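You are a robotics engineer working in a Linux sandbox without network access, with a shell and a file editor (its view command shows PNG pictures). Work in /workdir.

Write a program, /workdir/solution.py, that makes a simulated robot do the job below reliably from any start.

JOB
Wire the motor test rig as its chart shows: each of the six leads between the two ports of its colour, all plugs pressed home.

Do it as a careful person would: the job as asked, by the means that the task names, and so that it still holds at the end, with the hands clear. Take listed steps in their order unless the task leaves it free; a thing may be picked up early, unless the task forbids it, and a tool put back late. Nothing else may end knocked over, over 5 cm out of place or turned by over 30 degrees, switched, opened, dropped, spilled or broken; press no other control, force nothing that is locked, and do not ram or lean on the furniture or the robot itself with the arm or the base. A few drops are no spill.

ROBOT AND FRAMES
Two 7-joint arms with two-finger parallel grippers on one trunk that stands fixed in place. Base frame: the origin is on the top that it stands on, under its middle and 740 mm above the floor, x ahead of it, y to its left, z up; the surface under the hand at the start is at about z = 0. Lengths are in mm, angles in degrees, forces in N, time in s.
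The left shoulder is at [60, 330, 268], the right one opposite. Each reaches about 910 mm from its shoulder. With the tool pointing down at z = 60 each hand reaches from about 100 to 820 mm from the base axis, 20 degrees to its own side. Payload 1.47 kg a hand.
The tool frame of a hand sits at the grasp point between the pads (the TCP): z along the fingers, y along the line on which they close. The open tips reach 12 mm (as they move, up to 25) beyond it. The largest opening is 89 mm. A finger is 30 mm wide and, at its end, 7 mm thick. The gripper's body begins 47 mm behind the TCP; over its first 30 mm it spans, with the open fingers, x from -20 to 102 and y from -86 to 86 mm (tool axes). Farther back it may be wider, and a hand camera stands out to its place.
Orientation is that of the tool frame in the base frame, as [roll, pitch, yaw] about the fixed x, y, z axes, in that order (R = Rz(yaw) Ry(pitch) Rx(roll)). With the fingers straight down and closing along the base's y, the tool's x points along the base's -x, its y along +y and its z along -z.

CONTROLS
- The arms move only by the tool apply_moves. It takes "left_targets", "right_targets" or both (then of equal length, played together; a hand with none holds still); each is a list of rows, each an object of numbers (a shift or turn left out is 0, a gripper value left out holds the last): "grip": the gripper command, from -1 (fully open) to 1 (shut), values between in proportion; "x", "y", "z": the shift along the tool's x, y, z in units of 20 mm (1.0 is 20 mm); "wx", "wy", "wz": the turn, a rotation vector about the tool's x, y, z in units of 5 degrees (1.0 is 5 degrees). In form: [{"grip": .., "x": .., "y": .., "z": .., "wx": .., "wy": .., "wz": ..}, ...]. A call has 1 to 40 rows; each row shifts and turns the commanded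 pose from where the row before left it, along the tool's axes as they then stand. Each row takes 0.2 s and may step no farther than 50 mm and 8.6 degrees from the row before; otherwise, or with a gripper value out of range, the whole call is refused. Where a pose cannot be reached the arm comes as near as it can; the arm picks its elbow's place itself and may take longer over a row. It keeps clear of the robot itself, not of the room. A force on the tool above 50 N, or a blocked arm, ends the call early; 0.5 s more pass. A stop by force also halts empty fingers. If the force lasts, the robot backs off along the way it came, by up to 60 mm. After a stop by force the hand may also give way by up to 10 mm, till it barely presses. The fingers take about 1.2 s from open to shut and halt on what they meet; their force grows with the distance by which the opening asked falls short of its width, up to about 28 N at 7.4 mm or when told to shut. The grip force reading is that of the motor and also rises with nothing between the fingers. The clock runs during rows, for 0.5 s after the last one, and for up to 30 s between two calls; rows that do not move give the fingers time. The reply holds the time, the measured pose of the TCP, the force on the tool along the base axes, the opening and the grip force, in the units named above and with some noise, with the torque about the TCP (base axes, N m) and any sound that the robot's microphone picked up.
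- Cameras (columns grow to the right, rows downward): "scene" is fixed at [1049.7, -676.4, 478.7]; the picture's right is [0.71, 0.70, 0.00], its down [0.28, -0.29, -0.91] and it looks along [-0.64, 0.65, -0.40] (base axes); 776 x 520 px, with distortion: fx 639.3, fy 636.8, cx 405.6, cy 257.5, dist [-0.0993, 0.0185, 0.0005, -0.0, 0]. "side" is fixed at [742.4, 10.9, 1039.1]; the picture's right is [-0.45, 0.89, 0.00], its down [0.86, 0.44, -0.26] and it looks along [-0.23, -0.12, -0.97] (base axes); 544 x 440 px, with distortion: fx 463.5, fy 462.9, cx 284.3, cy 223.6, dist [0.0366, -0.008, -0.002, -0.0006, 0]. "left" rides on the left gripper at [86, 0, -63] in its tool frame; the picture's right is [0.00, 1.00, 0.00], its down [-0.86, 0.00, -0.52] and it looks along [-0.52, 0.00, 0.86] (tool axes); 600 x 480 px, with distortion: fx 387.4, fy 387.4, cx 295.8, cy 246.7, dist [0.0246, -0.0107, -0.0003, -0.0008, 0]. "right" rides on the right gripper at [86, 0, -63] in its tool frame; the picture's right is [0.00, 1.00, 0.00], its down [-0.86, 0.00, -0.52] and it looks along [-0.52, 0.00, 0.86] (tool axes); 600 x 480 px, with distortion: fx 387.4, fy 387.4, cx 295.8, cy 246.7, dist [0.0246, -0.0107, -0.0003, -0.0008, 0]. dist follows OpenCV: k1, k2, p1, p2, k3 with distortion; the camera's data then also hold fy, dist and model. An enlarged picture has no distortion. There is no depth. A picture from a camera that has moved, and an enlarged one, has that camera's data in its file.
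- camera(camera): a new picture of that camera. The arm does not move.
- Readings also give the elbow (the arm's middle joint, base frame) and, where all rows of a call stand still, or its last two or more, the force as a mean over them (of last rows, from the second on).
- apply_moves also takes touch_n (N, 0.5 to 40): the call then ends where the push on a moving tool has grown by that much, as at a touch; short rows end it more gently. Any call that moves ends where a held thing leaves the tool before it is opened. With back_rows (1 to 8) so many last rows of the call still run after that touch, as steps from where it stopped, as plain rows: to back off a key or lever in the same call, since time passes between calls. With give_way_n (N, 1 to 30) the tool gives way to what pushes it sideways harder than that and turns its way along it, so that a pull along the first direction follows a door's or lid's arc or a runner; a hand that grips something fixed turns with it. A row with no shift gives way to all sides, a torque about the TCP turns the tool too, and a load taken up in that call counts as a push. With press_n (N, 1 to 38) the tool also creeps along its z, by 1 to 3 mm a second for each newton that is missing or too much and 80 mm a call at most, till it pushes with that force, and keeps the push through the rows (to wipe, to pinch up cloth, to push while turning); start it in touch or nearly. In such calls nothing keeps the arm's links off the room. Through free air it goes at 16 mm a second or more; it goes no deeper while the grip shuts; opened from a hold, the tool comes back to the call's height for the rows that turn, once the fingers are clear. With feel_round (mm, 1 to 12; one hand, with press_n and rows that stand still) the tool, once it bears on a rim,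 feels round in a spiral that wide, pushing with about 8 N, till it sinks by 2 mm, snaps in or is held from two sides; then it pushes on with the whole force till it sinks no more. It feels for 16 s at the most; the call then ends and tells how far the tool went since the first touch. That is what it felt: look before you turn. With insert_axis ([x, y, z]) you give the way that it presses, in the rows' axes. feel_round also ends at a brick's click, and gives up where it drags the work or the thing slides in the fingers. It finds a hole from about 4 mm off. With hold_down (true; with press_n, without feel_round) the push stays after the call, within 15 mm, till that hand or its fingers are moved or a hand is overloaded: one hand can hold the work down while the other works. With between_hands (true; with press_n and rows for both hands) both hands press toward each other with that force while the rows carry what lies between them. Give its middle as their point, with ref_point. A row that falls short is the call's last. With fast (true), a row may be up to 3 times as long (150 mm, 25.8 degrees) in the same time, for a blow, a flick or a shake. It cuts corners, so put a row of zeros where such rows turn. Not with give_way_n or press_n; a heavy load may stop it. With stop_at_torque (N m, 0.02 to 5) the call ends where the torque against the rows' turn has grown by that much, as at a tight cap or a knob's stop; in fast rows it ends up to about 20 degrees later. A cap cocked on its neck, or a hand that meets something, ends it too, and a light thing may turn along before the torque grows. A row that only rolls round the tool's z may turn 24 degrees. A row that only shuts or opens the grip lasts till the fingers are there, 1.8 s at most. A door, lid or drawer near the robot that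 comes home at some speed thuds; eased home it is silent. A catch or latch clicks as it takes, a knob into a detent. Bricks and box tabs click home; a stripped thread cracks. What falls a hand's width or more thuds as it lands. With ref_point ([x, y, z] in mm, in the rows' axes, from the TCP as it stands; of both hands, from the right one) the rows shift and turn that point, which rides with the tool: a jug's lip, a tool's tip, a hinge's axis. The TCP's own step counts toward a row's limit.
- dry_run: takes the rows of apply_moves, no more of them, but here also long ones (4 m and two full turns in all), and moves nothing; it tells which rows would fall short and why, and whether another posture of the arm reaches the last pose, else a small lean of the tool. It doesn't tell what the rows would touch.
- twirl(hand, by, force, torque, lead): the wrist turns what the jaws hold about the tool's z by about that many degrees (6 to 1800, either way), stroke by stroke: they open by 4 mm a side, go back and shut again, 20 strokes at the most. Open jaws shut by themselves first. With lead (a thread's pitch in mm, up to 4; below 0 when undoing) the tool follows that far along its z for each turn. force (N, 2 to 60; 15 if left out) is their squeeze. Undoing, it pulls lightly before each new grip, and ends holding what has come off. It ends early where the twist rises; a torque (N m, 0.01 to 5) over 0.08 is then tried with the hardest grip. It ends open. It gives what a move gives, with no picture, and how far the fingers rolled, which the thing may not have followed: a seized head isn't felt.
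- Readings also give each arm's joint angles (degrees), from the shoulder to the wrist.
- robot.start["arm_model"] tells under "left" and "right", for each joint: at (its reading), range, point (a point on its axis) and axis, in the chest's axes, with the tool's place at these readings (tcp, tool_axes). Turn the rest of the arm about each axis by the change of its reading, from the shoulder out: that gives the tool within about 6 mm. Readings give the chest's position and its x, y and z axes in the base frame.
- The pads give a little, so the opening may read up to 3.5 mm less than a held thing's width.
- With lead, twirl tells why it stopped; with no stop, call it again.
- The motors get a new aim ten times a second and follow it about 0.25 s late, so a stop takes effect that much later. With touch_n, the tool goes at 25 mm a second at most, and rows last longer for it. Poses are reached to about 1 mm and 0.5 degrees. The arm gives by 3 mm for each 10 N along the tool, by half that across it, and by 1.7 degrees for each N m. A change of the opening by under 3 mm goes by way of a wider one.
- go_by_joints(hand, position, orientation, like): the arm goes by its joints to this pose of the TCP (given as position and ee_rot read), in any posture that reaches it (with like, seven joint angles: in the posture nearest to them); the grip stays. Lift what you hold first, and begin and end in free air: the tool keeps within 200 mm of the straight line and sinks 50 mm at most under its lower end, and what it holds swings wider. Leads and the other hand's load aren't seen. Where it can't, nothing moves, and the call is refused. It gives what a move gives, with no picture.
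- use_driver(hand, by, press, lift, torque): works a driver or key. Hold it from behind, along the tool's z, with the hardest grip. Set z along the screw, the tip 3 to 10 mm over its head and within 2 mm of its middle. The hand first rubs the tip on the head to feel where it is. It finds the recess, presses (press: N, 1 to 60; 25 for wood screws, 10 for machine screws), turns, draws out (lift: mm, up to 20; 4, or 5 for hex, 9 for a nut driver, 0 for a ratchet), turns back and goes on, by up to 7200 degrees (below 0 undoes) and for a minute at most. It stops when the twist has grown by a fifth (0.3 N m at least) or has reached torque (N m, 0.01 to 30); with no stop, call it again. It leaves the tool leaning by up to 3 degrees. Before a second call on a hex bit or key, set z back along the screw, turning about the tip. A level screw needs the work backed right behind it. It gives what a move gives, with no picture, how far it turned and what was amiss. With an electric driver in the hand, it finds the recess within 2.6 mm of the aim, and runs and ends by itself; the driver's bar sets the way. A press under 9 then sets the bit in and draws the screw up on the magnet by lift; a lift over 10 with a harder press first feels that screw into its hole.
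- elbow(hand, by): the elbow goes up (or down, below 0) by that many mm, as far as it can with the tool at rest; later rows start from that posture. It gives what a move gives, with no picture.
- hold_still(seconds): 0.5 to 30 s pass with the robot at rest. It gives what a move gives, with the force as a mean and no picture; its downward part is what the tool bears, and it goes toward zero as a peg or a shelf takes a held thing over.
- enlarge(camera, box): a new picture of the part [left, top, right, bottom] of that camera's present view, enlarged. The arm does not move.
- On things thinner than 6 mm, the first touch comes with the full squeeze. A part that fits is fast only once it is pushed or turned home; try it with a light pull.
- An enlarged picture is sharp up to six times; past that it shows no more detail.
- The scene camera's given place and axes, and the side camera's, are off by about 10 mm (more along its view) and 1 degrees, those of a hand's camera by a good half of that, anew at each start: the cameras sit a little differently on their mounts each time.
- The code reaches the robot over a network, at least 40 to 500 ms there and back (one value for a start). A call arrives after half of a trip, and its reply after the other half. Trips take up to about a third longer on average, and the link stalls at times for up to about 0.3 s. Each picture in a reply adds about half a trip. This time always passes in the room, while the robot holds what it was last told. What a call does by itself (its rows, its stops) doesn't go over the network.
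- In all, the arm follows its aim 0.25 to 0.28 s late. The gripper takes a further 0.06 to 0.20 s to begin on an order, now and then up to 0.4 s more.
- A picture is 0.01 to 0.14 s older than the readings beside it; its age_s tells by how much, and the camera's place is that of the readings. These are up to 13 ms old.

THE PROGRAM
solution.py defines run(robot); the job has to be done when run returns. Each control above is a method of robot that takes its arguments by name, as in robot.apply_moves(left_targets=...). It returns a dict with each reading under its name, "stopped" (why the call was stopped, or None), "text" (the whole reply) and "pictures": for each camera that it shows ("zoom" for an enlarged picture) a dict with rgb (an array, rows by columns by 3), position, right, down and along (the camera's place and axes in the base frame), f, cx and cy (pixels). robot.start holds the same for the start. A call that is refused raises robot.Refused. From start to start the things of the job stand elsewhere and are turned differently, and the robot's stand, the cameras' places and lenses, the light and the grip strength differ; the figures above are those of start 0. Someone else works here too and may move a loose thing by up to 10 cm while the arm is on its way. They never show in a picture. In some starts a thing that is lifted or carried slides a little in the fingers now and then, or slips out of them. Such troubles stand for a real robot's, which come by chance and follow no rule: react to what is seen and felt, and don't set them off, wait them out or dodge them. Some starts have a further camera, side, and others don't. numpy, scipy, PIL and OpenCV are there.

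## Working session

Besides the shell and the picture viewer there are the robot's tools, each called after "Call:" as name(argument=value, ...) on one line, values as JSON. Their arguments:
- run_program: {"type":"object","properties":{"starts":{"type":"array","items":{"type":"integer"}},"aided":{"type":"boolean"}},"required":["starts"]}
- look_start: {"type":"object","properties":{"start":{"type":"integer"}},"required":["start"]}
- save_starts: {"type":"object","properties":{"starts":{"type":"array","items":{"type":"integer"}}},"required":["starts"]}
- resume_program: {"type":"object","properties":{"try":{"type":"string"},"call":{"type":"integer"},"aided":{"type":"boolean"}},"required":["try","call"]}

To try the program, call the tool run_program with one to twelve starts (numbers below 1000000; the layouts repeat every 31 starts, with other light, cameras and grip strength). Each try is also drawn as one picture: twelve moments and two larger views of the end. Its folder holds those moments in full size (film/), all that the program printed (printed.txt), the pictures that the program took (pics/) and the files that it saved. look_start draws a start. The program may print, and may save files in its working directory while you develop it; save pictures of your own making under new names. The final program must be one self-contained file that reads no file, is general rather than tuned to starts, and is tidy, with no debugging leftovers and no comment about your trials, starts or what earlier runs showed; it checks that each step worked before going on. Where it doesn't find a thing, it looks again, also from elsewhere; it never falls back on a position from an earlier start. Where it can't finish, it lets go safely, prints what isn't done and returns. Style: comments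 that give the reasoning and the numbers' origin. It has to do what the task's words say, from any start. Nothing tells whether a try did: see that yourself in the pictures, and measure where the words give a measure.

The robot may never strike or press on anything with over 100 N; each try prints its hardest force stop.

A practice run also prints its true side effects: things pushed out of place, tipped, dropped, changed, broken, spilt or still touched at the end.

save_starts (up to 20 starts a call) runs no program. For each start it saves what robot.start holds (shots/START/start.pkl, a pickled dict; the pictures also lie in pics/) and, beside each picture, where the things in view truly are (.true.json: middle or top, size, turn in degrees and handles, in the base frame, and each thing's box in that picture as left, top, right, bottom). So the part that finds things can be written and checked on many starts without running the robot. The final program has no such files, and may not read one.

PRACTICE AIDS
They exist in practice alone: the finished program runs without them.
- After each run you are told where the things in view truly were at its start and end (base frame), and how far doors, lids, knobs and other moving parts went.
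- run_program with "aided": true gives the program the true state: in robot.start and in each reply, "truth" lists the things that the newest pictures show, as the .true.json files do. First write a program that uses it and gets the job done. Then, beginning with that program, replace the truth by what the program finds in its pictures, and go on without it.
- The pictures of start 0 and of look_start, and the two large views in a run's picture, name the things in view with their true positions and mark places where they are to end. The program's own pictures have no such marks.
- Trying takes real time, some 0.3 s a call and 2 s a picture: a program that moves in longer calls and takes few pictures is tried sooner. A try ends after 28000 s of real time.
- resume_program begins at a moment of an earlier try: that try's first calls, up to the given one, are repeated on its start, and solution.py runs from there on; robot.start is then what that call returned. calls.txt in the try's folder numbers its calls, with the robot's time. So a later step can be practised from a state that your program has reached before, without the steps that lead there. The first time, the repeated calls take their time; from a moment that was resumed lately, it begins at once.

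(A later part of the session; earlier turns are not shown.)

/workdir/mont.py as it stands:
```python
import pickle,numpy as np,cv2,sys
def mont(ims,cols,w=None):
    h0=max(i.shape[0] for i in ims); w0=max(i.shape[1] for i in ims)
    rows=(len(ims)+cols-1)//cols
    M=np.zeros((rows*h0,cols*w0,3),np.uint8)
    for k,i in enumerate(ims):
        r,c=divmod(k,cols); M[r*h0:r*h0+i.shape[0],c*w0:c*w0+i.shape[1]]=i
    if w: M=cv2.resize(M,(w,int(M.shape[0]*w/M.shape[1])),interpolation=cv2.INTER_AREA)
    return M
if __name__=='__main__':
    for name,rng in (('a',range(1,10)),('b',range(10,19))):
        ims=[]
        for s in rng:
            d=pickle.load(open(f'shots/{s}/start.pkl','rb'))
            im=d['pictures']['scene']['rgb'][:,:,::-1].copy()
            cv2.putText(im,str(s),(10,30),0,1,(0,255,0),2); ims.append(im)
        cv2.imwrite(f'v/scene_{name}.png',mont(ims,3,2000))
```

View /workdir/v/a.png

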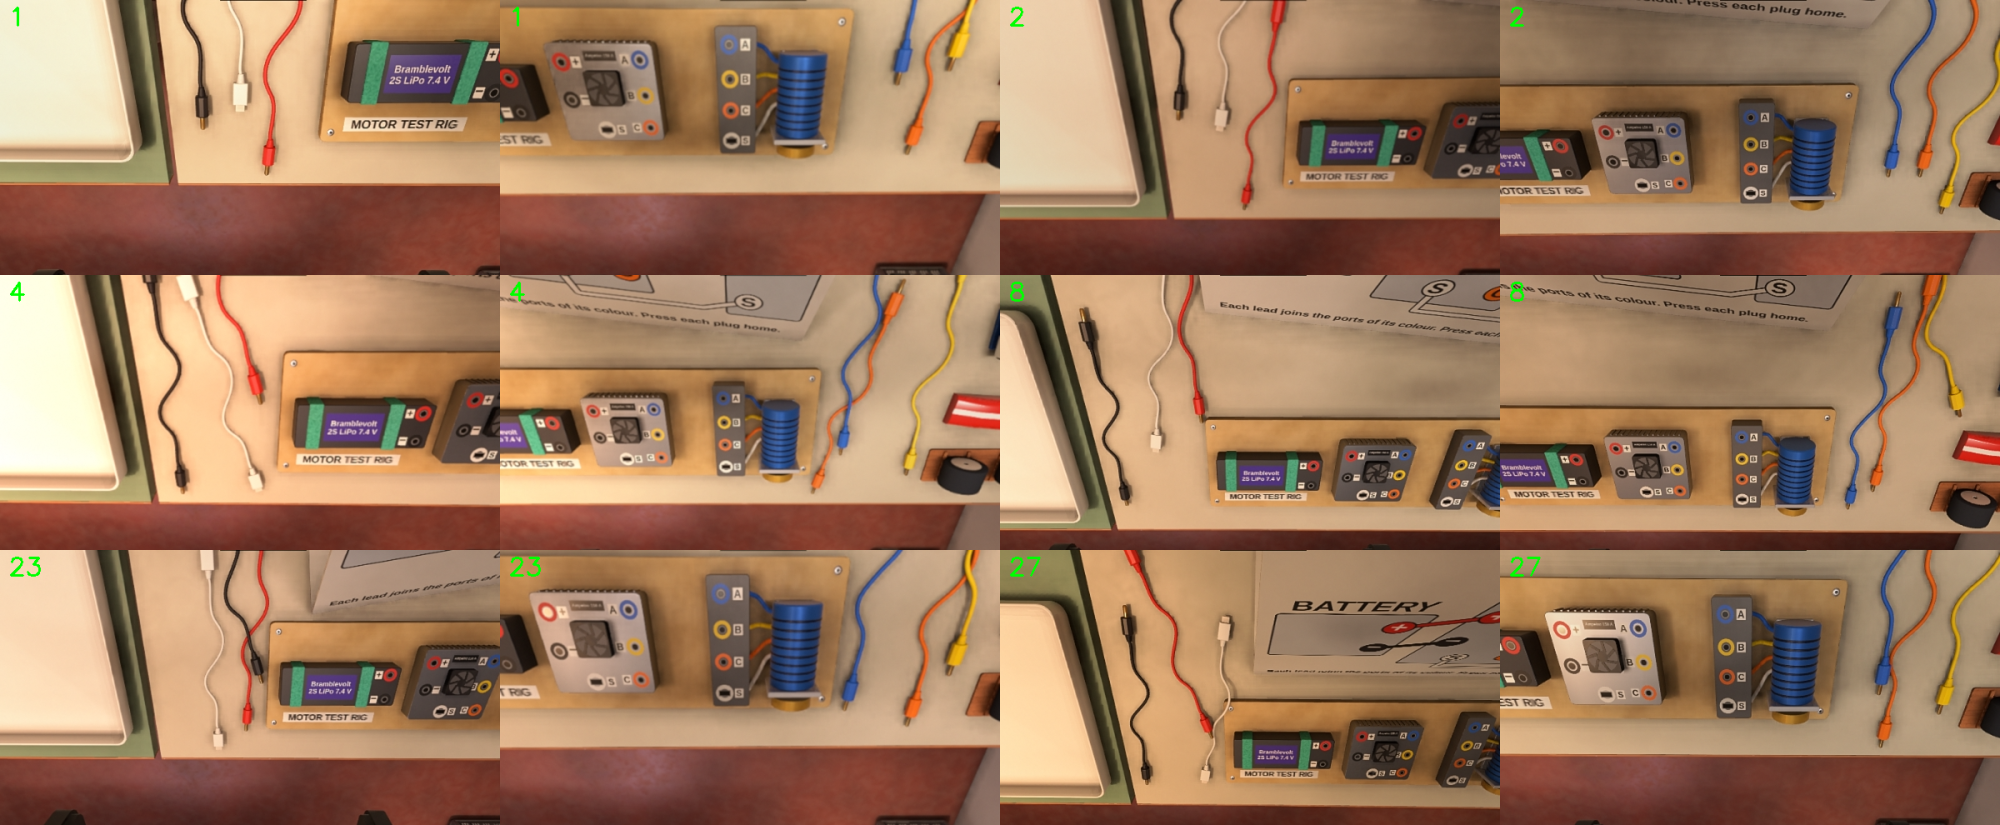

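```bash
mkdir -p /workdir/dev; cd /workdir; cat > dev/lib0.py <<'E'
import numpy as np, pickle, math
from scipy.spatial.transform import Rotation as Rot
def Rof(rpy): return Rot.from_euler('xyz',rpy,degrees=True).as_matrix()
def Rax(ax,deg):
    ax=np.array(ax,float); return Rot.from_rotvec(ax/np.linalg.norm(ax)*math.radians(deg)).as_matrix()
DOWN=np.diag([-1.,1.,-1.])
def rows_between(p0,R0,p1,R1,step=40,turn=8,n=None):
    rv=Rot.from_matrix(R0.T@R1).as_rotvec()
    if n is None: n=max(1,math.ceil(np.linalg.norm(p1-p0)/step),math.ceil(np.degrees(np.linalg.norm(rv))/turn))
    rows=[];R=R0
    for i in range(n):
        d=R.T@(p1-p0)/n/20; w=np.degrees(rv)/n/5
        rows.append(dict(x=d[0],y=d[1],z=d[2],wx=w[0],wy=w[1],wz=w[2]))
        R=R@Rot.from_rotvec(rv/n).as_matrix()
    return [{k:float(v) for k,v in r.items()} for r in rows]
class Bot:
    def __init__(s,robot):
        s.r=robot; s.last=robot.start; s.log=[]
    def pose(s,h): return np.array(s.last[h+'_position'],float),Rof(s.last[h+'_ee_rot'])
    def call(s,name,**k):
        r=getattr(s.r,name)(**k)
        if 'left_position' in r: s.last=r
        return r
    def move(s,h,p,R=None,step=40,turn=8,grip=None,**k):
        p0,R0=s.pose(h)
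        R=R0 if R is None else R
        rows=rows_between(p0,R0,np.array(p,float),R,step,turn)
        if grip is not None: rows[0]['grip']=grip
        for i in range(0,len(rows),40):
            r=s.call('apply_moves',**{h+'_targets':rows[i:i+40]},**k)
            if r['stopped']: print('STOP',r['stopped']);break
        p1,R1=s.pose(h)
        print(h,'t',r['time'],'->',np.round(p,1),'err',np.round(p1-p,1),np.degrees(Rot.from_matrix(R1@R.T).as_rotvec()).round(1),'F',r[h+'_force'],'w',r[h+'_gripper_width'],'J',r[h+'_joint angles'],list(r.get('pictures',{})))
        return r
    def grip(s,h,g):
        r=s.call('apply_moves',**{h+'_targets':[dict(grip=g)]})
        print(h,'t',r['time'],'grip',g,r[h+'_gripper_width'],r[h+'_grip_force'],r['stopped'])
        return r
    def pic(s,cam,name,box=None):
        r=s.call('camera',camera=cam) if box is None else s.call('enlarge',camera=cam,box=list(box))
        p=list(r['pictures'].values())[0]
        p=dict(p); p['state']={k:v for k,v in s.last.items() if k not in('pictures','text')}
        pickle.dump(p,open(name+'.pkl','wb'))
        return p
CAM=np.array([86,0,-63.])
def look_pose(target,dist,R):
    al=R@np.array([-0.5175,0,0.8557])
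    return np.array(target,float)-al*dist-R@CAM
E
cat > solution.py <<'E'
import sys; sys.path.insert(0,'/workdir/dev')
import os
print(os.getcwd(), os.path.exists('/workdir/dev/lib0.py'))
E
cat dev/lib0.py >> solution.py
cat >> solution.py <<'E'
def run(robot):
    b=Bot(robot)
    Rd=Rax([0,1,0],31.2)@DOWN
    print(Rd@np.array([-0.5175,0,0.8557]))
    r=b.move('left',look_pose([490,40,30],260,Rd),Rd)
    print(r['text'])
    b.pic('left','top1')
    p=b.pic('left','top1z',[100,140,400,380]); print({k:v for k,v in p.items() if k not in('rgb','state')},p['rgb'].shape)
    b.move('left',look_pose([490,70,30],160,Rd),Rd)
    b.pic('left','top2')
    b.move('left',look_pose([490,-20,30],160,Rd),Rd)
    b.pic('left','top3')
    b.move('left',look_pose([490,-90,30],160,Rd),Rd)
    b.pic('left','top4')
    b.move('left',look_pose([490,20,30],170,DOWN),DOWN)
    b.pic('left','obl1')
    b.pic('scene','sc1')
    b.move('left',[450,200,200],DOWN)
    b.move('right',look_pose([470,-350,6],200,Rd),Rd)
    b.pic('right','pl1')
    b.move('right',look_pose([470,-350,6],130,Rd),Rd)
    b.pic('right','pl2')
    b.pic('right','pl2z',[150,120,450,360])
    b.move('right',look_pose([470,-370,6],150,DOWN),DOWN)
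    b.pic('right','pl3')
    for g in (0.5,0.7,0.8,1.0):
        b.grip('right',g); b.pic('right',f'g{g}')
    b.pic('scene','sc2')
E
```

```text
(no output)
```

Call:
run_program(starts=[0])

```text
start 0: the program ran to its end; ended at 36 s after 29 calls; force stops 0; side effects: none; picture: runs/003_start0/film.png
truly, at the start (base frame, mm): red lead middle [353.0, -346.0, 4.0]; red plug middle [457.0, -305.0, 6.0], turned -70.0 degrees; red plug middle [250.0, -385.0, 6.0], turned 110.0 degrees; black lead middle [418.0, -403.0, 3.0]; black plug middle [528.0, -403.0, 6.0], turned -90.0 degrees; black plug middle [307.0, -403.0, 6.0], turned 90.0 degrees; blue lead middle [329.0, 216.0, 8.0]; blue plug middle [440.0, 203.0, 6.0], turned -96.0 degrees; blue plug middle [220.0, 227.0, 6.0], turned 84.0 degrees; yellow lead middle [456.0, 290.0, 3.0]; yellow plug middle [566.0, 283.0, 6.0], turned -94.0 degrees; yellow plug middle [346.0, 297.0, 6.0], turned 86.0 degrees; orange lead middle [420.0, 230.0, 3.0]; orange plug middle [531.0, 229.0, 6.0], turned -90.0 degrees; orange plug middle [310.0, 230.0, 6.0], turned 90.0 degrees; sensor lead middle [366.0, -350.0, 3.0]
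truly, at the end (base frame, mm): red lead middle [353.0, -346.0, 4.0]; red plug middle [457.0, -305.0, 6.0], turned -70.0 degrees; red plug middle [250.0, -385.0, 6.0], turned 110.0 degrees; black lead middle [418.0, -403.0, 3.0]; black plug middle [528.0, -403.0, 6.0], turned -90.0 degrees; black plug middle [307.0, -403.0, 6.0], turned 90.0 degrees; blue lead middle [329.0, 216.0, 8.0]; blue plug middle [440.0, 203.0, 6.0], turned -96.0 degrees; blue plug middle [220.0, 227.0, 6.0], turned 84.0 degrees; yellow lead middle [456.0, 290.0, 3.0]; yellow plug middle [566.0, 283.0, 6.0], turned -94.0 degrees; yellow plug middle [346.0, 297.0, 6.0], turned 86.0 degrees; orange lead middle [420.0, 230.0, 3.0]; orange plug middle [531.0, 229.0, 6.0], turned -90.0 degrees; orange plug middle [310.0, 230.0, 6.0], turned 90.0 degrees; sensor lead middle [366.0, -350.0, 3.0]
417e+00]
left t 2.5 -> [531.1  40.  191.6] err [ 0.1  0.7 -0.4] [-0.3  0.   0.1] F [0.3, -0.2, 0.0] w 88.5 J [24.0, 45.8, 2.5, 56.6, 12.1, 105.7, -153.6] []
time: 2.5
left_position: [531.2, 40.7, 191.2]
left_ee_rot: [-179.7, -31.2, 179.9]
left_force: [0.3, -0.2, 0.0]
left_ft_torque: [-0.01, 0.03, -0.02]
left_gripper_width: 88.5
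left_grip_force: 0.1
left_joint angles: [24.0, 45.8, 2.5, 56.6, 12.1, 105.7, -153.6]
left_elbow: [283.0, 230.3, 435.1]
right_position: [367.3, -281.6, 318.8]
right_ee_rot: [-179.9, 0.1, 180.0]
right_force: [-0.5, -0.3, 0.0]
right_ft_torque: [-0.01, 0.0, -0.02]
right_gripper_width: 88.6
right_grip_force: 0.0
right_joint angles: [70.6, -49.2, -40.3, 129.9, -29.4, 91.3, -139.0]
right_elbow: [27.7, -522.2, 488.3]
left joints allow a turn about the tool's z of: [30.0, -350.0]
chest position: [-0.1, 0.0, 268.0]
chest axes: [[1.0, 0.0, 0.0], [0.0, 1.0, 0.0], [0.0, 0.0, 1.0]]
{'position': array([489.8,  40.2, 289.5]), 'right': array([ 5.0e-04,  1.0e+00, -4.2e-03]), 'down': array([ 1.e+00, -5.e-04, -9.e-04]), 'along': array([-9.0e-04, -4.2e-03, -1.0e+00]), 'f': 774.7, 'cx': 390.3, 'cy': 212.8, 'age_s': 0.04} (479, 600, 3)
left t 5.3 -> [531.   70.   91.6] err [-0.7  0.6  0.8] [ 0.3 -0.1 -0.1] F [0.0, 0.0, -0.3] w 88.5 J [22.0, 46.0, 2.4, 72.2, 10.2, 90.7, -158.4] []
left t 8.2 -> [531.  -20.   91.6] err [-0.4  0.   0.3] [ 0.2 -0.  -0.1] F [0.2, 0.1, 0.6] w 88.5 J [28.4, 58.3, 3.7, 51.0, 12.4, 97.8, -150.2] []
left t 10.1 -> [531.  -90.   91.6] err [-0.8 31.4 -1.9] [-0.1  0.1  0.1] F [0.3, 1.0, -0.9] w 88.5 J [31.4, 76.6, 5.9, 18.5, 12.1, 111.0, -144.1] []
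left t 12.9 -> [488.   20.  112.5] err [1.  0.1 0.1] [-0.1 -0.1 -0.1] F [-0.7, -1.1, 0.3] w 88.5 J [29.7, 19.0, 6.6, 112.5, -2.8, 48.4, -142.4] []
left t 17.0 -> [450 200 200] err [-1.7 -1.3  1.4] [ 0.  -0.1  0.2] F [0.0, 0.0, 0.1] w 88.5 J [18.7, -9.7, 0.0, 132.0, -0.1, 57.6, -161.0] []
right t 20.1 -> [ 511.1 -350.   107.6] err [-0.9  0.5  2.2] [ 0.  -0.  -0.3] F [0.0, -0.2, 0.0] w 88.6 J [131.1, -49.5, -116.6, 94.0, -34.0, 95.7, -155.5] []
right t 22.8 -> [ 511.  -350.    37.6] err [ 0.1 -0.6 -1. ] [ 0.  -0.   0.2] F [0.2, -0.2, 0.2] w 88.6 J [133.8, -55.4, -122.1, 95.7, -38.7, 88.4, -155.0] []
right t 25.6 -> [ 478.4 -370.    71.4] err [0.1 0.4 0.1] [-0.3  0.1  0.3] F [0.0, -0.3, 0.3] w 88.6 J [95.8, -34.6, -100.3, 135.1, -48.0, 49.3, -151.0] []
right t 28.3 grip 0.5 21.6 0.0 None
right t 30.4 grip 0.7 13.2 0.1 None
right t 32.3 grip 0.8 9.2 0.0 None
right t 34.4 grip 1.0 0.0 22.7 None
```

```bash
cd /workdir; ls runs runs/003_start0 runs/003_start0/*/; head -5 runs/003_start0/printed.txt; cat runs/003_start0/calls.txt | head -12
```

```text
runs:
003_start0

runs/003_start0:
calls.txt
film
film.png
g0.5.pkl
g0.7.pkl
g0.8.pkl
g1.0.pkl
obl1.pkl
pics
pl1.pkl
pl2.pkl
pl2z.pkl
pl3.pkl
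printed.txt
sc1.pkl
sc2.pkl
solution.py
top1.pkl
top1z.pkl
top2.pkl
top3.pkl
top4.pkl

runs/003_start0/film/:
00_0s.png
01_5s.png
02_5s.png
03_11s.png
04_14s.png
05_20s.png
06_20s.png
07_26s.png
08_31s.png
09_35s.png
10_35s.png
11_36s.png

runs/003_start0/pics/:
000_left.json
000_left.png
000_right.json
000_right.png
000_scene.json
000_scene.png
000_side.json
000_side.png
002_left.json
002_left.png
003_zoom.json
003_zoom.png
006_left.json
006_left.png
008_left.json
008_left.png
010_left.json
010_left.png
013_left.json
013_left.png
014_scene.json
014_scene.png
018_right.json
018_right.png
020_right.json
020_right.png
021_zoom.json
021_zoom.png
024_right.json
024_right.png
026_right.json
026_right.png
028_right.json
028_right.png
031_right.json
031_right.png
033_right.json
033_right.png
034_scene.json
034_scene.png
/workdir/runs/003_start0 True
[-6.24707288e-04  0.00000000e+00 -1.00001417e+00]
left t 2.5 -> [531.1  40.  191.6] err [ 0.1  0.7 -0.4] [-0.3  0.   0.1] F [0.3, -0.2, 0.0] w 88.5 J [24.0, 45.8, 2.5, 56.6, 12.1, 105.7, -153.6] []
time: 2.5
left_position: [531.2, 40.7, 191.2]
1 2.5 s apply_moves
2 2.9 s camera
3 3.5 s enlarge
4 5.3 s apply_moves
5 5.7 s camera
6 8.2 s apply_moves
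7 8.6 s camera
8 10.1 s apply_moves
9 10.5 s camera
10 12.9 s apply_moves
11 13.3 s camera
12 13.9 s camera
```

```bash
cd /workdir; cat >> mont.py <<'E'
def show(files,cols=2,w=None,out='v/a.png',crop=None):
    ims=[]
    for f in files:
        if f.endswith('.pkl'): im=pickle.load(open(f,'rb'))['rgb'][:,:,::-1].copy()
        else: im=cv2.imread(f)
        if crop: im=im[crop[1]:crop[3],crop[0]:crop[2]].copy()
        cv2.putText(im,f.split('/')[-1][:-4],(5,16),0,0.5,(0,255,0),1); ims.append(im)
    cv2.imwrite('/workdir/'+out,mont(ims,cols,w))
E
python3 - <<'E'
from mont import *
d='runs/003_start0/'
show([d+n+'.pkl' for n in ('top1z','top2','top3','obl1','pl2','pl2z')],3)
show([d+n+'.pkl' for n in ('pl3','g0.7','sc2')],3,out='v/b.png')
E
```

```text
(no output)
```

View /workdir/v/a.png

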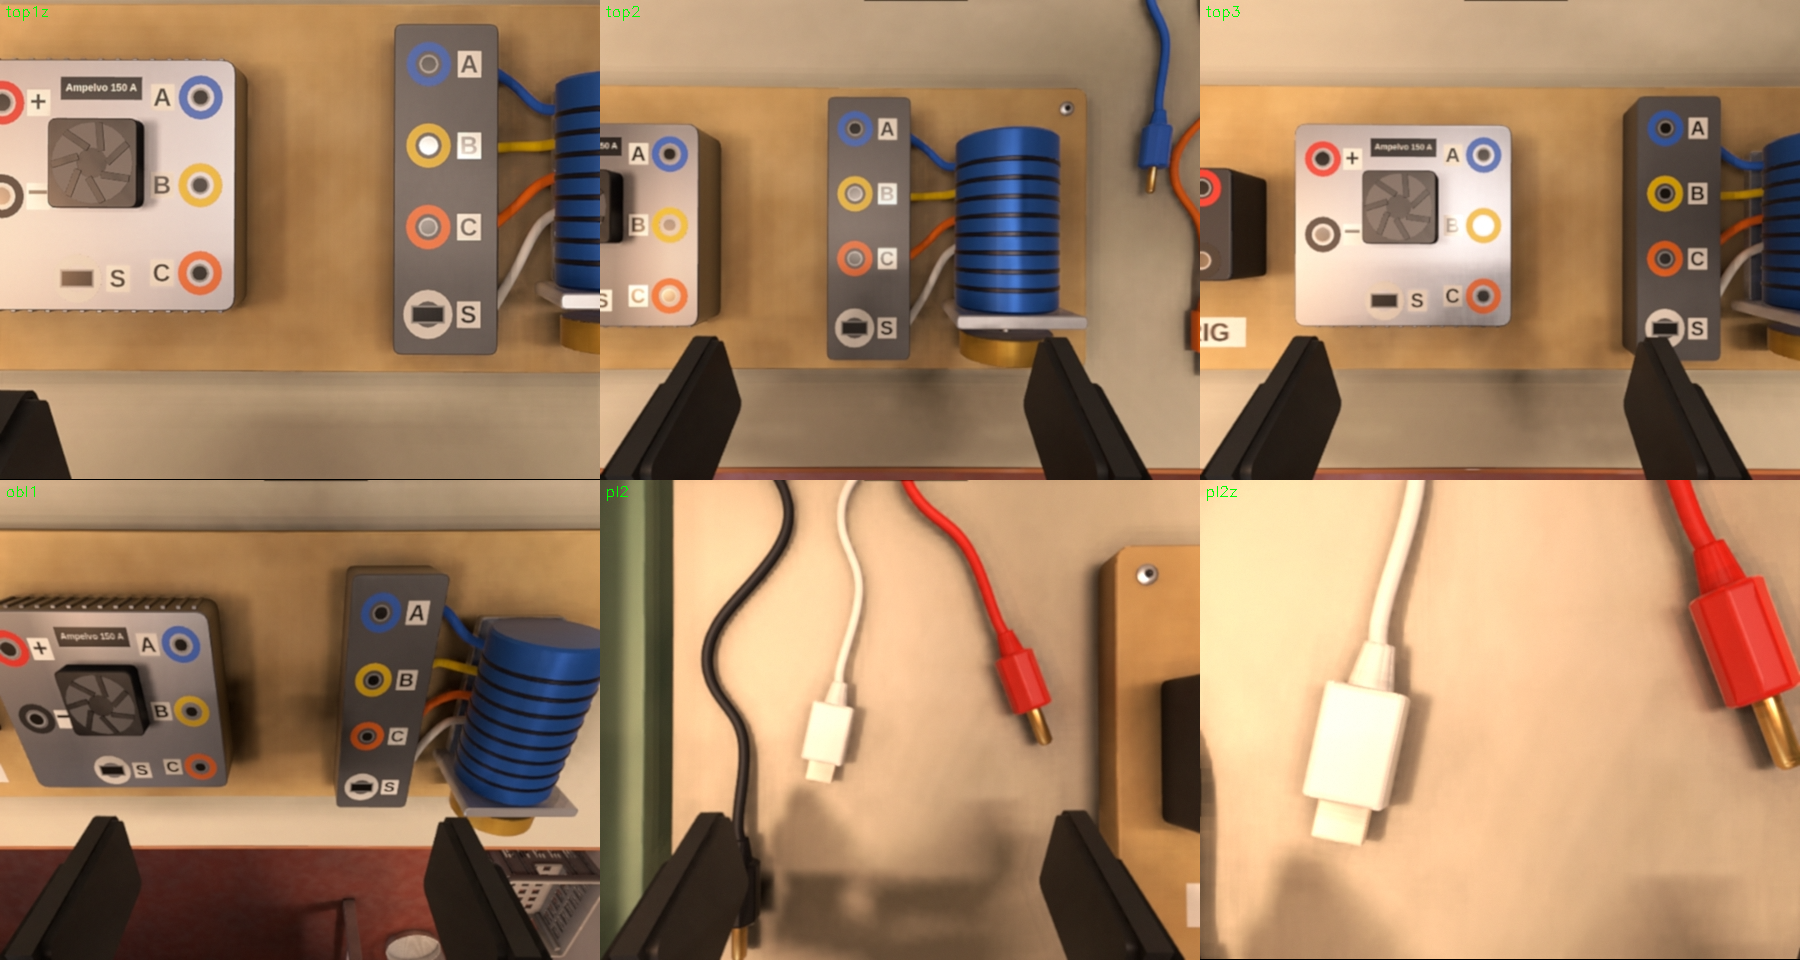

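View /workdir/v/b.png

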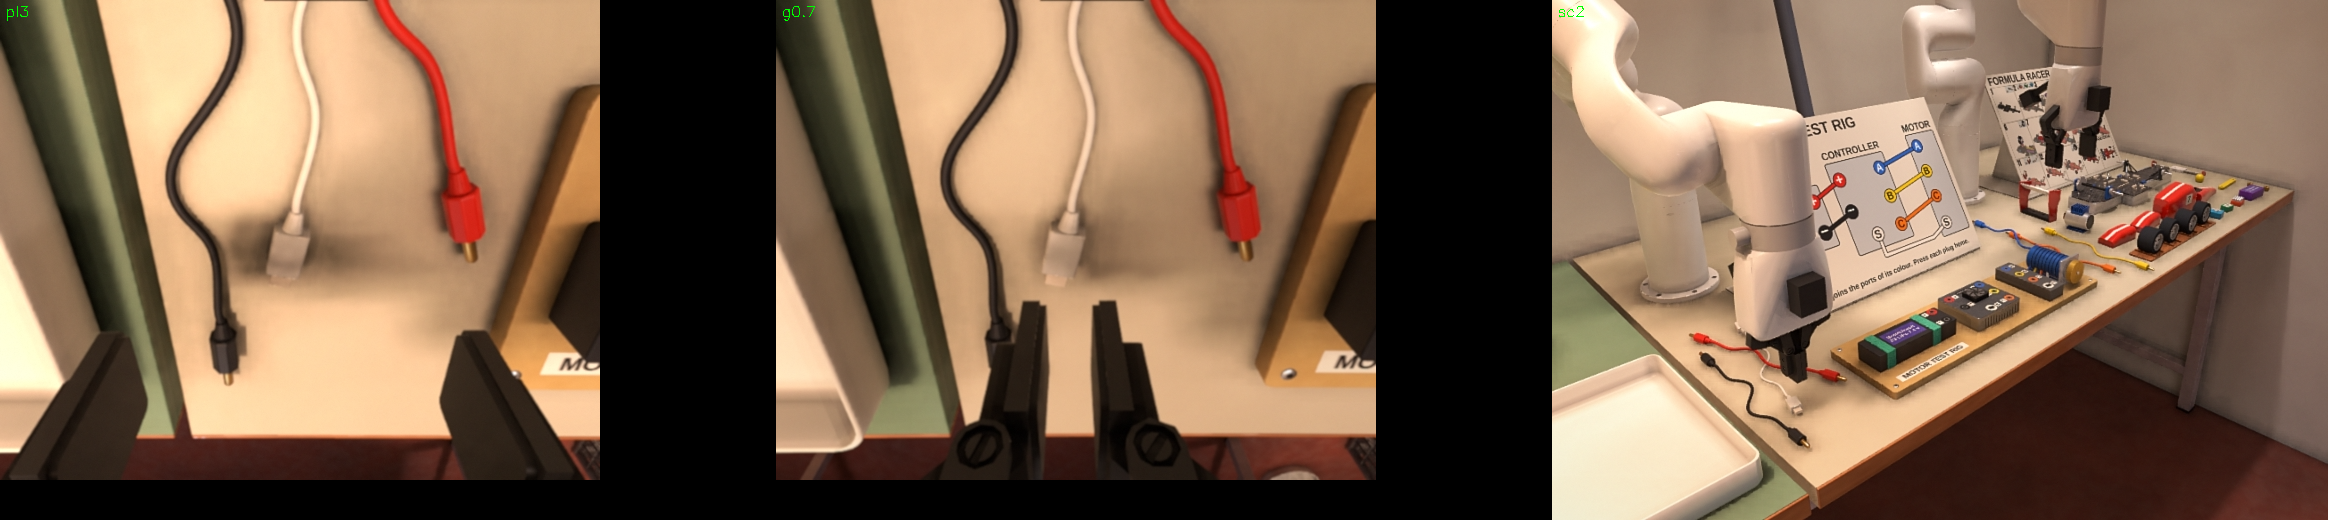

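```bash
cd /workdir; cat > dev/vis0.py <<'E'
import numpy as np, cv2, pickle, math
from scipy.spatial.transform import Rotation as Rot
from scipy.optimize import least_squares
def axes(p): 
    M=np.array([p['right'],p['down'],p['along']],float); u,s,vt=np.linalg.svd(M); return u@vt
def project(p,X,pos=None,M=None):
    pos=np.array(p['position']) if pos is None else pos
    M=axes(p) if M is None else M
    c=(np.asarray(X,float)-pos)@M.T
    x=c[...,0]/c[...,2]; y=c[...,1]/c[...,2]
    if 'dist' in p:
        k1,k2,p1,p2,k3=p['dist']; r=x*x+y*y; g=1+r*(k1+r*(k2+r*k3))
        x,y=x*g+2*p1*x*y+p2*(r+2*x*x), y*g+p1*(r+2*y*y)+2*p2*x*y
    return np.stack([x*p['f']+p['cx'],y*p.get('fy',p['f'])+p['cy']],-1)
def ray(p,uv,M=None):
    M=axes(p) if M is None else M
    K=np.array([[p['f'],0,p['cx']],[0,p.get('fy',p['f']),p['cy']],[0,0,1]])
    n=cv2.undistortPoints(np.array(uv,float).reshape(-1,1,2),K,np.array(p.get('dist',np.zeros(5)),float)).reshape(-1,2)
    d=np.c_[n,np.ones(len(n))]@M
    return (d/np.linalg.norm(d,axis=1,keepdims=True)).reshape(np.shape(uv)[:-1]+(3,))
def onplane(p,uv,z):
    d=ray(p,uv); o=np.array(p['position']); return o+d*((z-o[2])/d[...,2])[...,None]
def ortho(p,x0,x1,y0,y1,z,s):
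    X,Y=np.meshgrid(np.arange(x0,x1,s),np.arange(y0,y1,s),indexing='ij')
    uv=project(p,np.stack([X,Y,np.full_like(X,z,dtype=float)],-1)).astype(np.float32)
    return cv2.remap(p['rgb'],uv[...,0],uv[...,1],cv2.INTER_LINEAR)
def ringcentre(p,c,z,rmax=10.5,rmin=2):
    c=np.array(c[:2],float); s=0.2
    g=np.arange(-13,13,s); X,Y=np.meshgrid(g,g,indexing='ij'); r=np.hypot(X,Y); m=(r<rmax)&(r>rmin)
    for it in range(12):
        I=ortho(p,c[0]-13,c[0]+13-1e-6,c[1]-13,c[1]+13-1e-6,z,s).astype(np.float32)[:len(g),:len(g)]
        I=cv2.GaussianBlur(I,(0,0),4 if it<6 else 1.5)
        b=(r/s).astype(int)
        A=[];B=[]
        for k in range(3):
            prof=np.bincount(b.ravel(),I[...,k].ravel())/np.maximum(1,np.bincount(b.ravel()))
            rr=(np.arange(len(prof))+.5)*s
            P=np.interp(r,rr,prof); dP=np.interp(r,rr,np.gradient(prof,s))
            A.append(np.stack([-dP[m]*X[m]/r[m],-dP[m]*Y[m]/r[m]],1)); B.append((I[...,k]-P)[m])
        d=np.linalg.lstsq(np.vstack(A),np.concatenate(B),rcond=None)[0]
        c+=np.clip(d,-1,1)
    return np.array([c[0],c[1],z])
E
python3 - <<'E'
import sys; sys.path.insert(0,'dev')
from vis0 import *; from mont import *
ims=[]
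for s in range(31):
    d=pickle.load(open(f'shots/{s}/start.pkl','rb'))
    a=ortho(d['pictures']['left'],380,600,-300,260,28,1.2); b=ortho(d['pictures']['right'],380,600,-300,260,28,1.2)
    m=(a.sum(2)==0); a[m]=b[m]
    im=a[:,:,::-1].copy(); cv2.putText(im,str(s),(10,30),0,1,(0,255,0),2); ims.append(im)
cv2.imwrite('v/a.png',mont(ims,4))
show(['runs/003_start0/top4.pkl','runs/003_start0/top1.pkl'],2,out='v/b.png')
E
```

```text
(no output)
```

View /workdir/v/a.png

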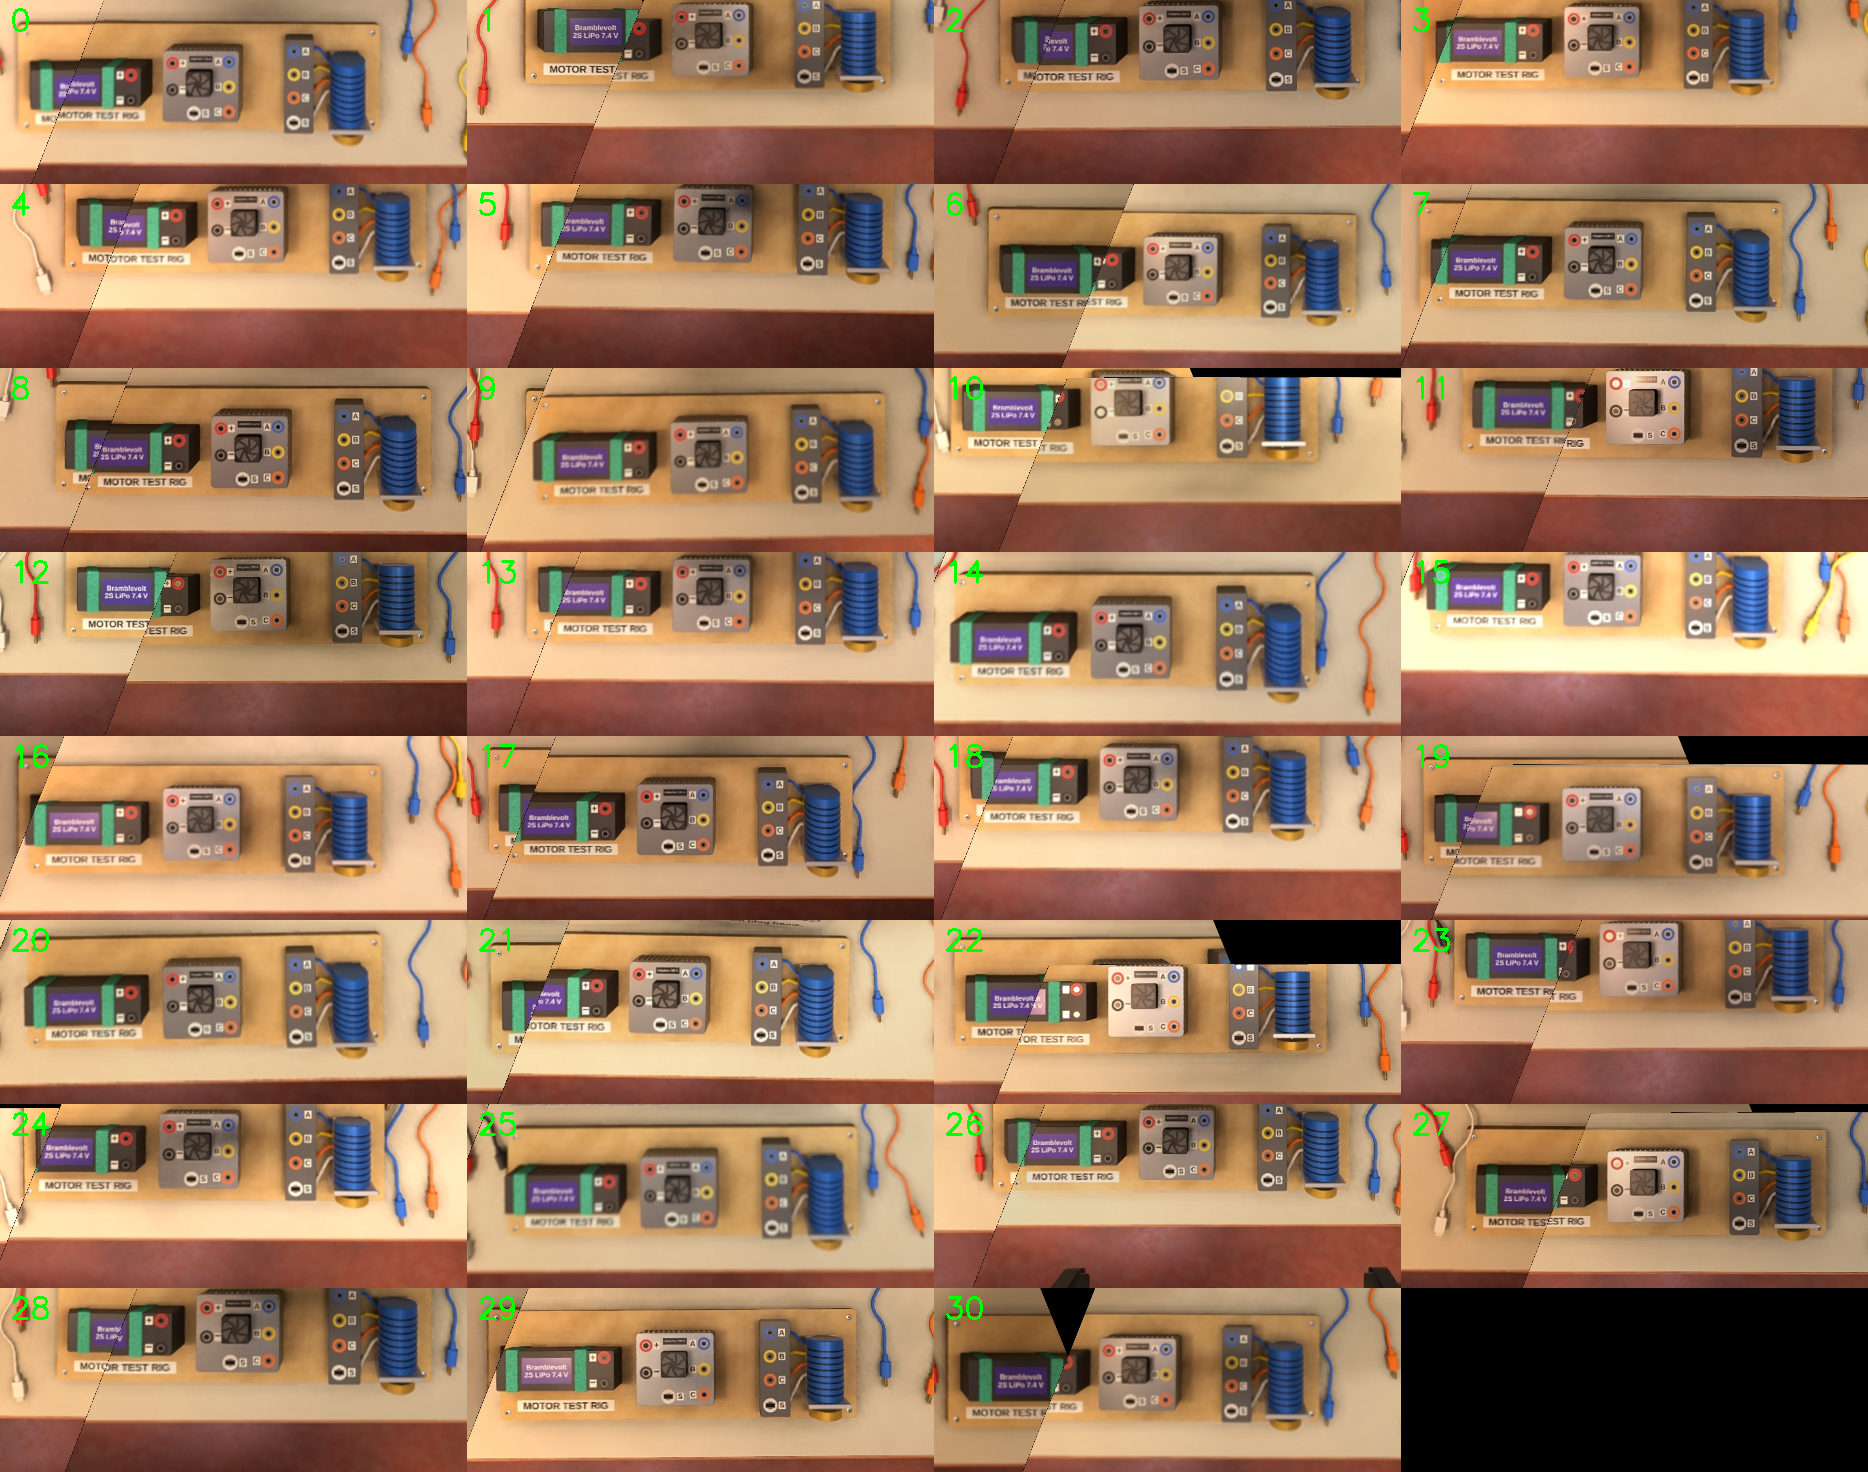

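View /workdir/v/b.png

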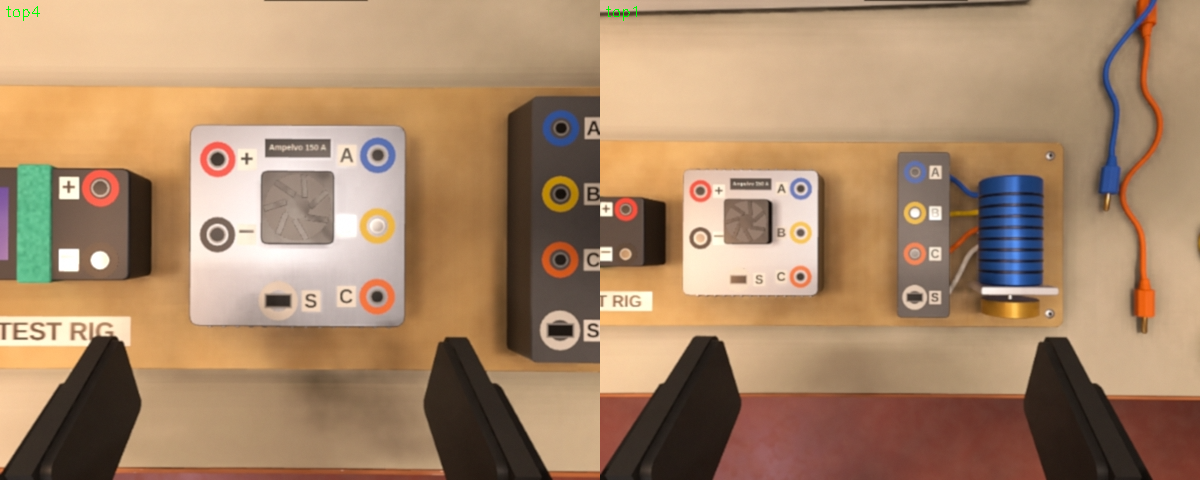

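```bash
cd /workdir; cat > dev/ba0.py <<'E'
import sys; sys.path.insert(0,'/workdir/dev')
from vis0 import *; from lib0 import Rof
d='runs/003_start0/'
L=lambda n: pickle.load(open(d+n+'.pkl','rb'))
obs={'top2':dict(mA=(255,128),mB=(255,193),mC=(254,258),mS=(254,328),cA=(69,153),cB=(69,224),cC=(69,296)),
'top3':dict(cP=(122,158),cM=(122,234),cA=(283,154),cB=(283,225),cC=(283,296),cS=(184,300),mA=(465,128),mB=(465,193),mC=(464,258)),
'top4':dict(bP=(100,188),bM=(100,260),cP=(217,159),cM=(217,234),cA=(377,155),cB=(377,226),cC=(377,297),cS=(278,300),mA=(561,128),mB=(561,194),mC=(560,259),mS=(560,330)),
'top1':dict(bP=(25,209),bM=(25,254),cP=(100,190),cM=(100,238),cA=(200,188),cB=(200,232),cC=(200,276),mA=(314,171),mB=(314,213),mC=(314,253),mS=(314,297)),
'obl1':dict(cM=(37,238),cA=(181,164),cB=(191,231),cC=(200,287),cS=(112,290),mA=(381,132),mB=(373,199),mC=(367,256),mS=(361,307))}
P={n:L(n) for n in obs}
st=pickle.load(open('shots/0/start.pkl','rb'))
P['s']=st['pictures']['left']; obs['s']=dict(bP=(76,224),cP=(125,210),cM=(133,241),cA=(199,209),cB=(203,238),cC=(207,264),cS=(164,265),mA=(285,196),mB=(285,223),mC=(285,249),mS=(285,274))
for n,o in obs.items():
    for k,uv in o.items():
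        c=onplane(P[n],uv,28); c2=ringcentre(P[n],c,28,rmax=8.7); o[k]=project(P[n],c2)
names=sorted({k for o in obs.values() for k in o})
X0=np.array([onplane(P['top4'],obs['top4'][k],28) for k in names])
def res(v):
    X=v[6:].reshape(-1,3); r=[]
    for n,o in obs.items():
        p=P[n]; M=axes(p); pos=p['position']+M.T@v[:3]; M2=Rot.from_rotvec(v[3:6]).as_matrix()@M
        for k,uv in o.items(): r+=list(project(p,X[names.index(k)],pos,M2)-uv)
    return np.r_[r,v[:3]/50,v[3:6]*5]
s=least_squares(res,np.r_[np.zeros(6),X0.ravel()],loss='soft_l1',f_scale=0.5)
print(s.x[:3],np.degrees(s.x[3:6]),np.std(s.fun),np.abs(s.fun).max())
for k,x in zip(names,s.x[6:].reshape(-1,3)): print(k,x.round(2))
cov=np.linalg.inv(s.jac.T@s.jac)*np.var(s.fun); print(np.sqrt(np.diag(cov))[:9])
for n in ('top1','obl1'):
    p=P[n]; R=Rof(p['state']['left_ee_rot']); print(R.T@(p['position']-p['state']['left_position']), (axes(p)@R).round(4))
E
python3 dev/ba0.py
```

```text
[-5.71392542 -2.20599172 -8.53596217] [-0.06928696  0.01406084  0.27287687] 0.15648634032936204 0.5006789134365874
bM [ 492.64 -148.35   36.05]
bP [ 462.6  -147.88   36.73]
cA [447.62 -31.83  33.67]
cB [477.62 -31.87  33.58]
cC [507.69 -31.86  33.52]
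cM [481.68 -99.88  33.49]
cP [449.6  -99.94  33.49]
cS [509.82 -73.98  33.26]
mA [435.59  46.09  31.61]
mB [463.6   46.1   31.55]
mC [491.56  46.12  31.6 ]
mS [521.53  46.11  31.73]
[5.44447794e+00 1.61398287e-01 7.46567221e-02 2.46042979e-04
 1.95345573e-04 2.78395048e-04 1.66336705e-01 5.45517522e+00
 6.74658791e-01]
[ 86.38513771  -0.90065816 -62.71815365] [[-1.200e-03  1.000e+00 -9.000e-04]
 [-8.557e-01 -1.500e-03 -5.174e-01]
 [-5.174e-01  2.000e-04  8.557e-01]]
[ 86.38925722  -0.66101393 -63.049816  ] [[-1.900e-03  1.000e+00 -1.700e-03]
 [-8.568e-01 -2.500e-03 -5.157e-01]
 [-5.157e-01  5.000e-04  8.568e-01]]
```

```bash
cd /workdir; cat > solution.py <<'E'
import sys; sys.path.insert(0,'/workdir/dev')
from lib0 import *
from vis0 import *
def tr(r,name):
    for t in r.get('truth',[]):
        if name in t['name']: print('   ',{k:v for k,v in t.items() if k not in('box','size')})
def zoom(b,name,c,half,cam='scene'):
    p=b.r.start['pictures'][cam]; uv=project(p,c); d=np.linalg.norm(c-p['position']); h=half*p['f']/d
    b.pic(cam,name,[uv[0]-h*1.2,uv[1]-h,uv[0]+h*1.2,uv[1]+h]); tr(b.last,'red')
def run(robot):
    b=Bot(robot)
    b.move('right',[540,-340,45],DOWN,grip=0.73)
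    b.move('right',[540,-340,10],DOWN,step=3,touch_n=3)
    b.move('right',[540,-340,45],DOWN,grip=0.5)
    b.move('right',[540,-340,10],DOWN,step=3,touch_n=3)
    b.move('right',[540,-340,60],DOWN,grip=0.4)
    R=Rax([0,0,1],20)@DOWN
    b.move('right',[455,-306,60],R)
    b.move('right',[455,-306,27],R)
    b.grip('right',1)
    b.pic('right','held')
    b.move('right',[400,-306,200],R)
    b.move('right',[470,-250,300],DOWN)
    b.call('hold_still',seconds=1)
    print(b.last['right_force'])
    zoom(b,'h0',np.array([450,-250,220.]),140)
    b.move('right',[520,-250,300],Rax([0,1,0],-45)@DOWN)
    zoom(b,'h1',np.array([490,-250,220.]),140)
    b.move('right',[560,-250,300],Rax([0,1,0],-90)@DOWN)
    zoom(b,'h2',np.array([540,-250,220.]),140)
    b.move('right',[470,-250,300],DOWN)
    b.move('right',[450,-250,280],Rax([0,1,0],45)@DOWN)
    zoom(b,'h3',np.array([450,-250,220.]),140)
    b.move('right',[400,-250,250],Rax([0,1,0],80)@DOWN)
    zoom(b,'h4',np.array([400,-250,220.]),140)
    b.move('right',[470,-250,300],DOWN)
    for i in range(6):
        b.pic('scene','sw'); print(b.last['time']); tr(b.last,'red plug')
E
```

```text
(no output)
```

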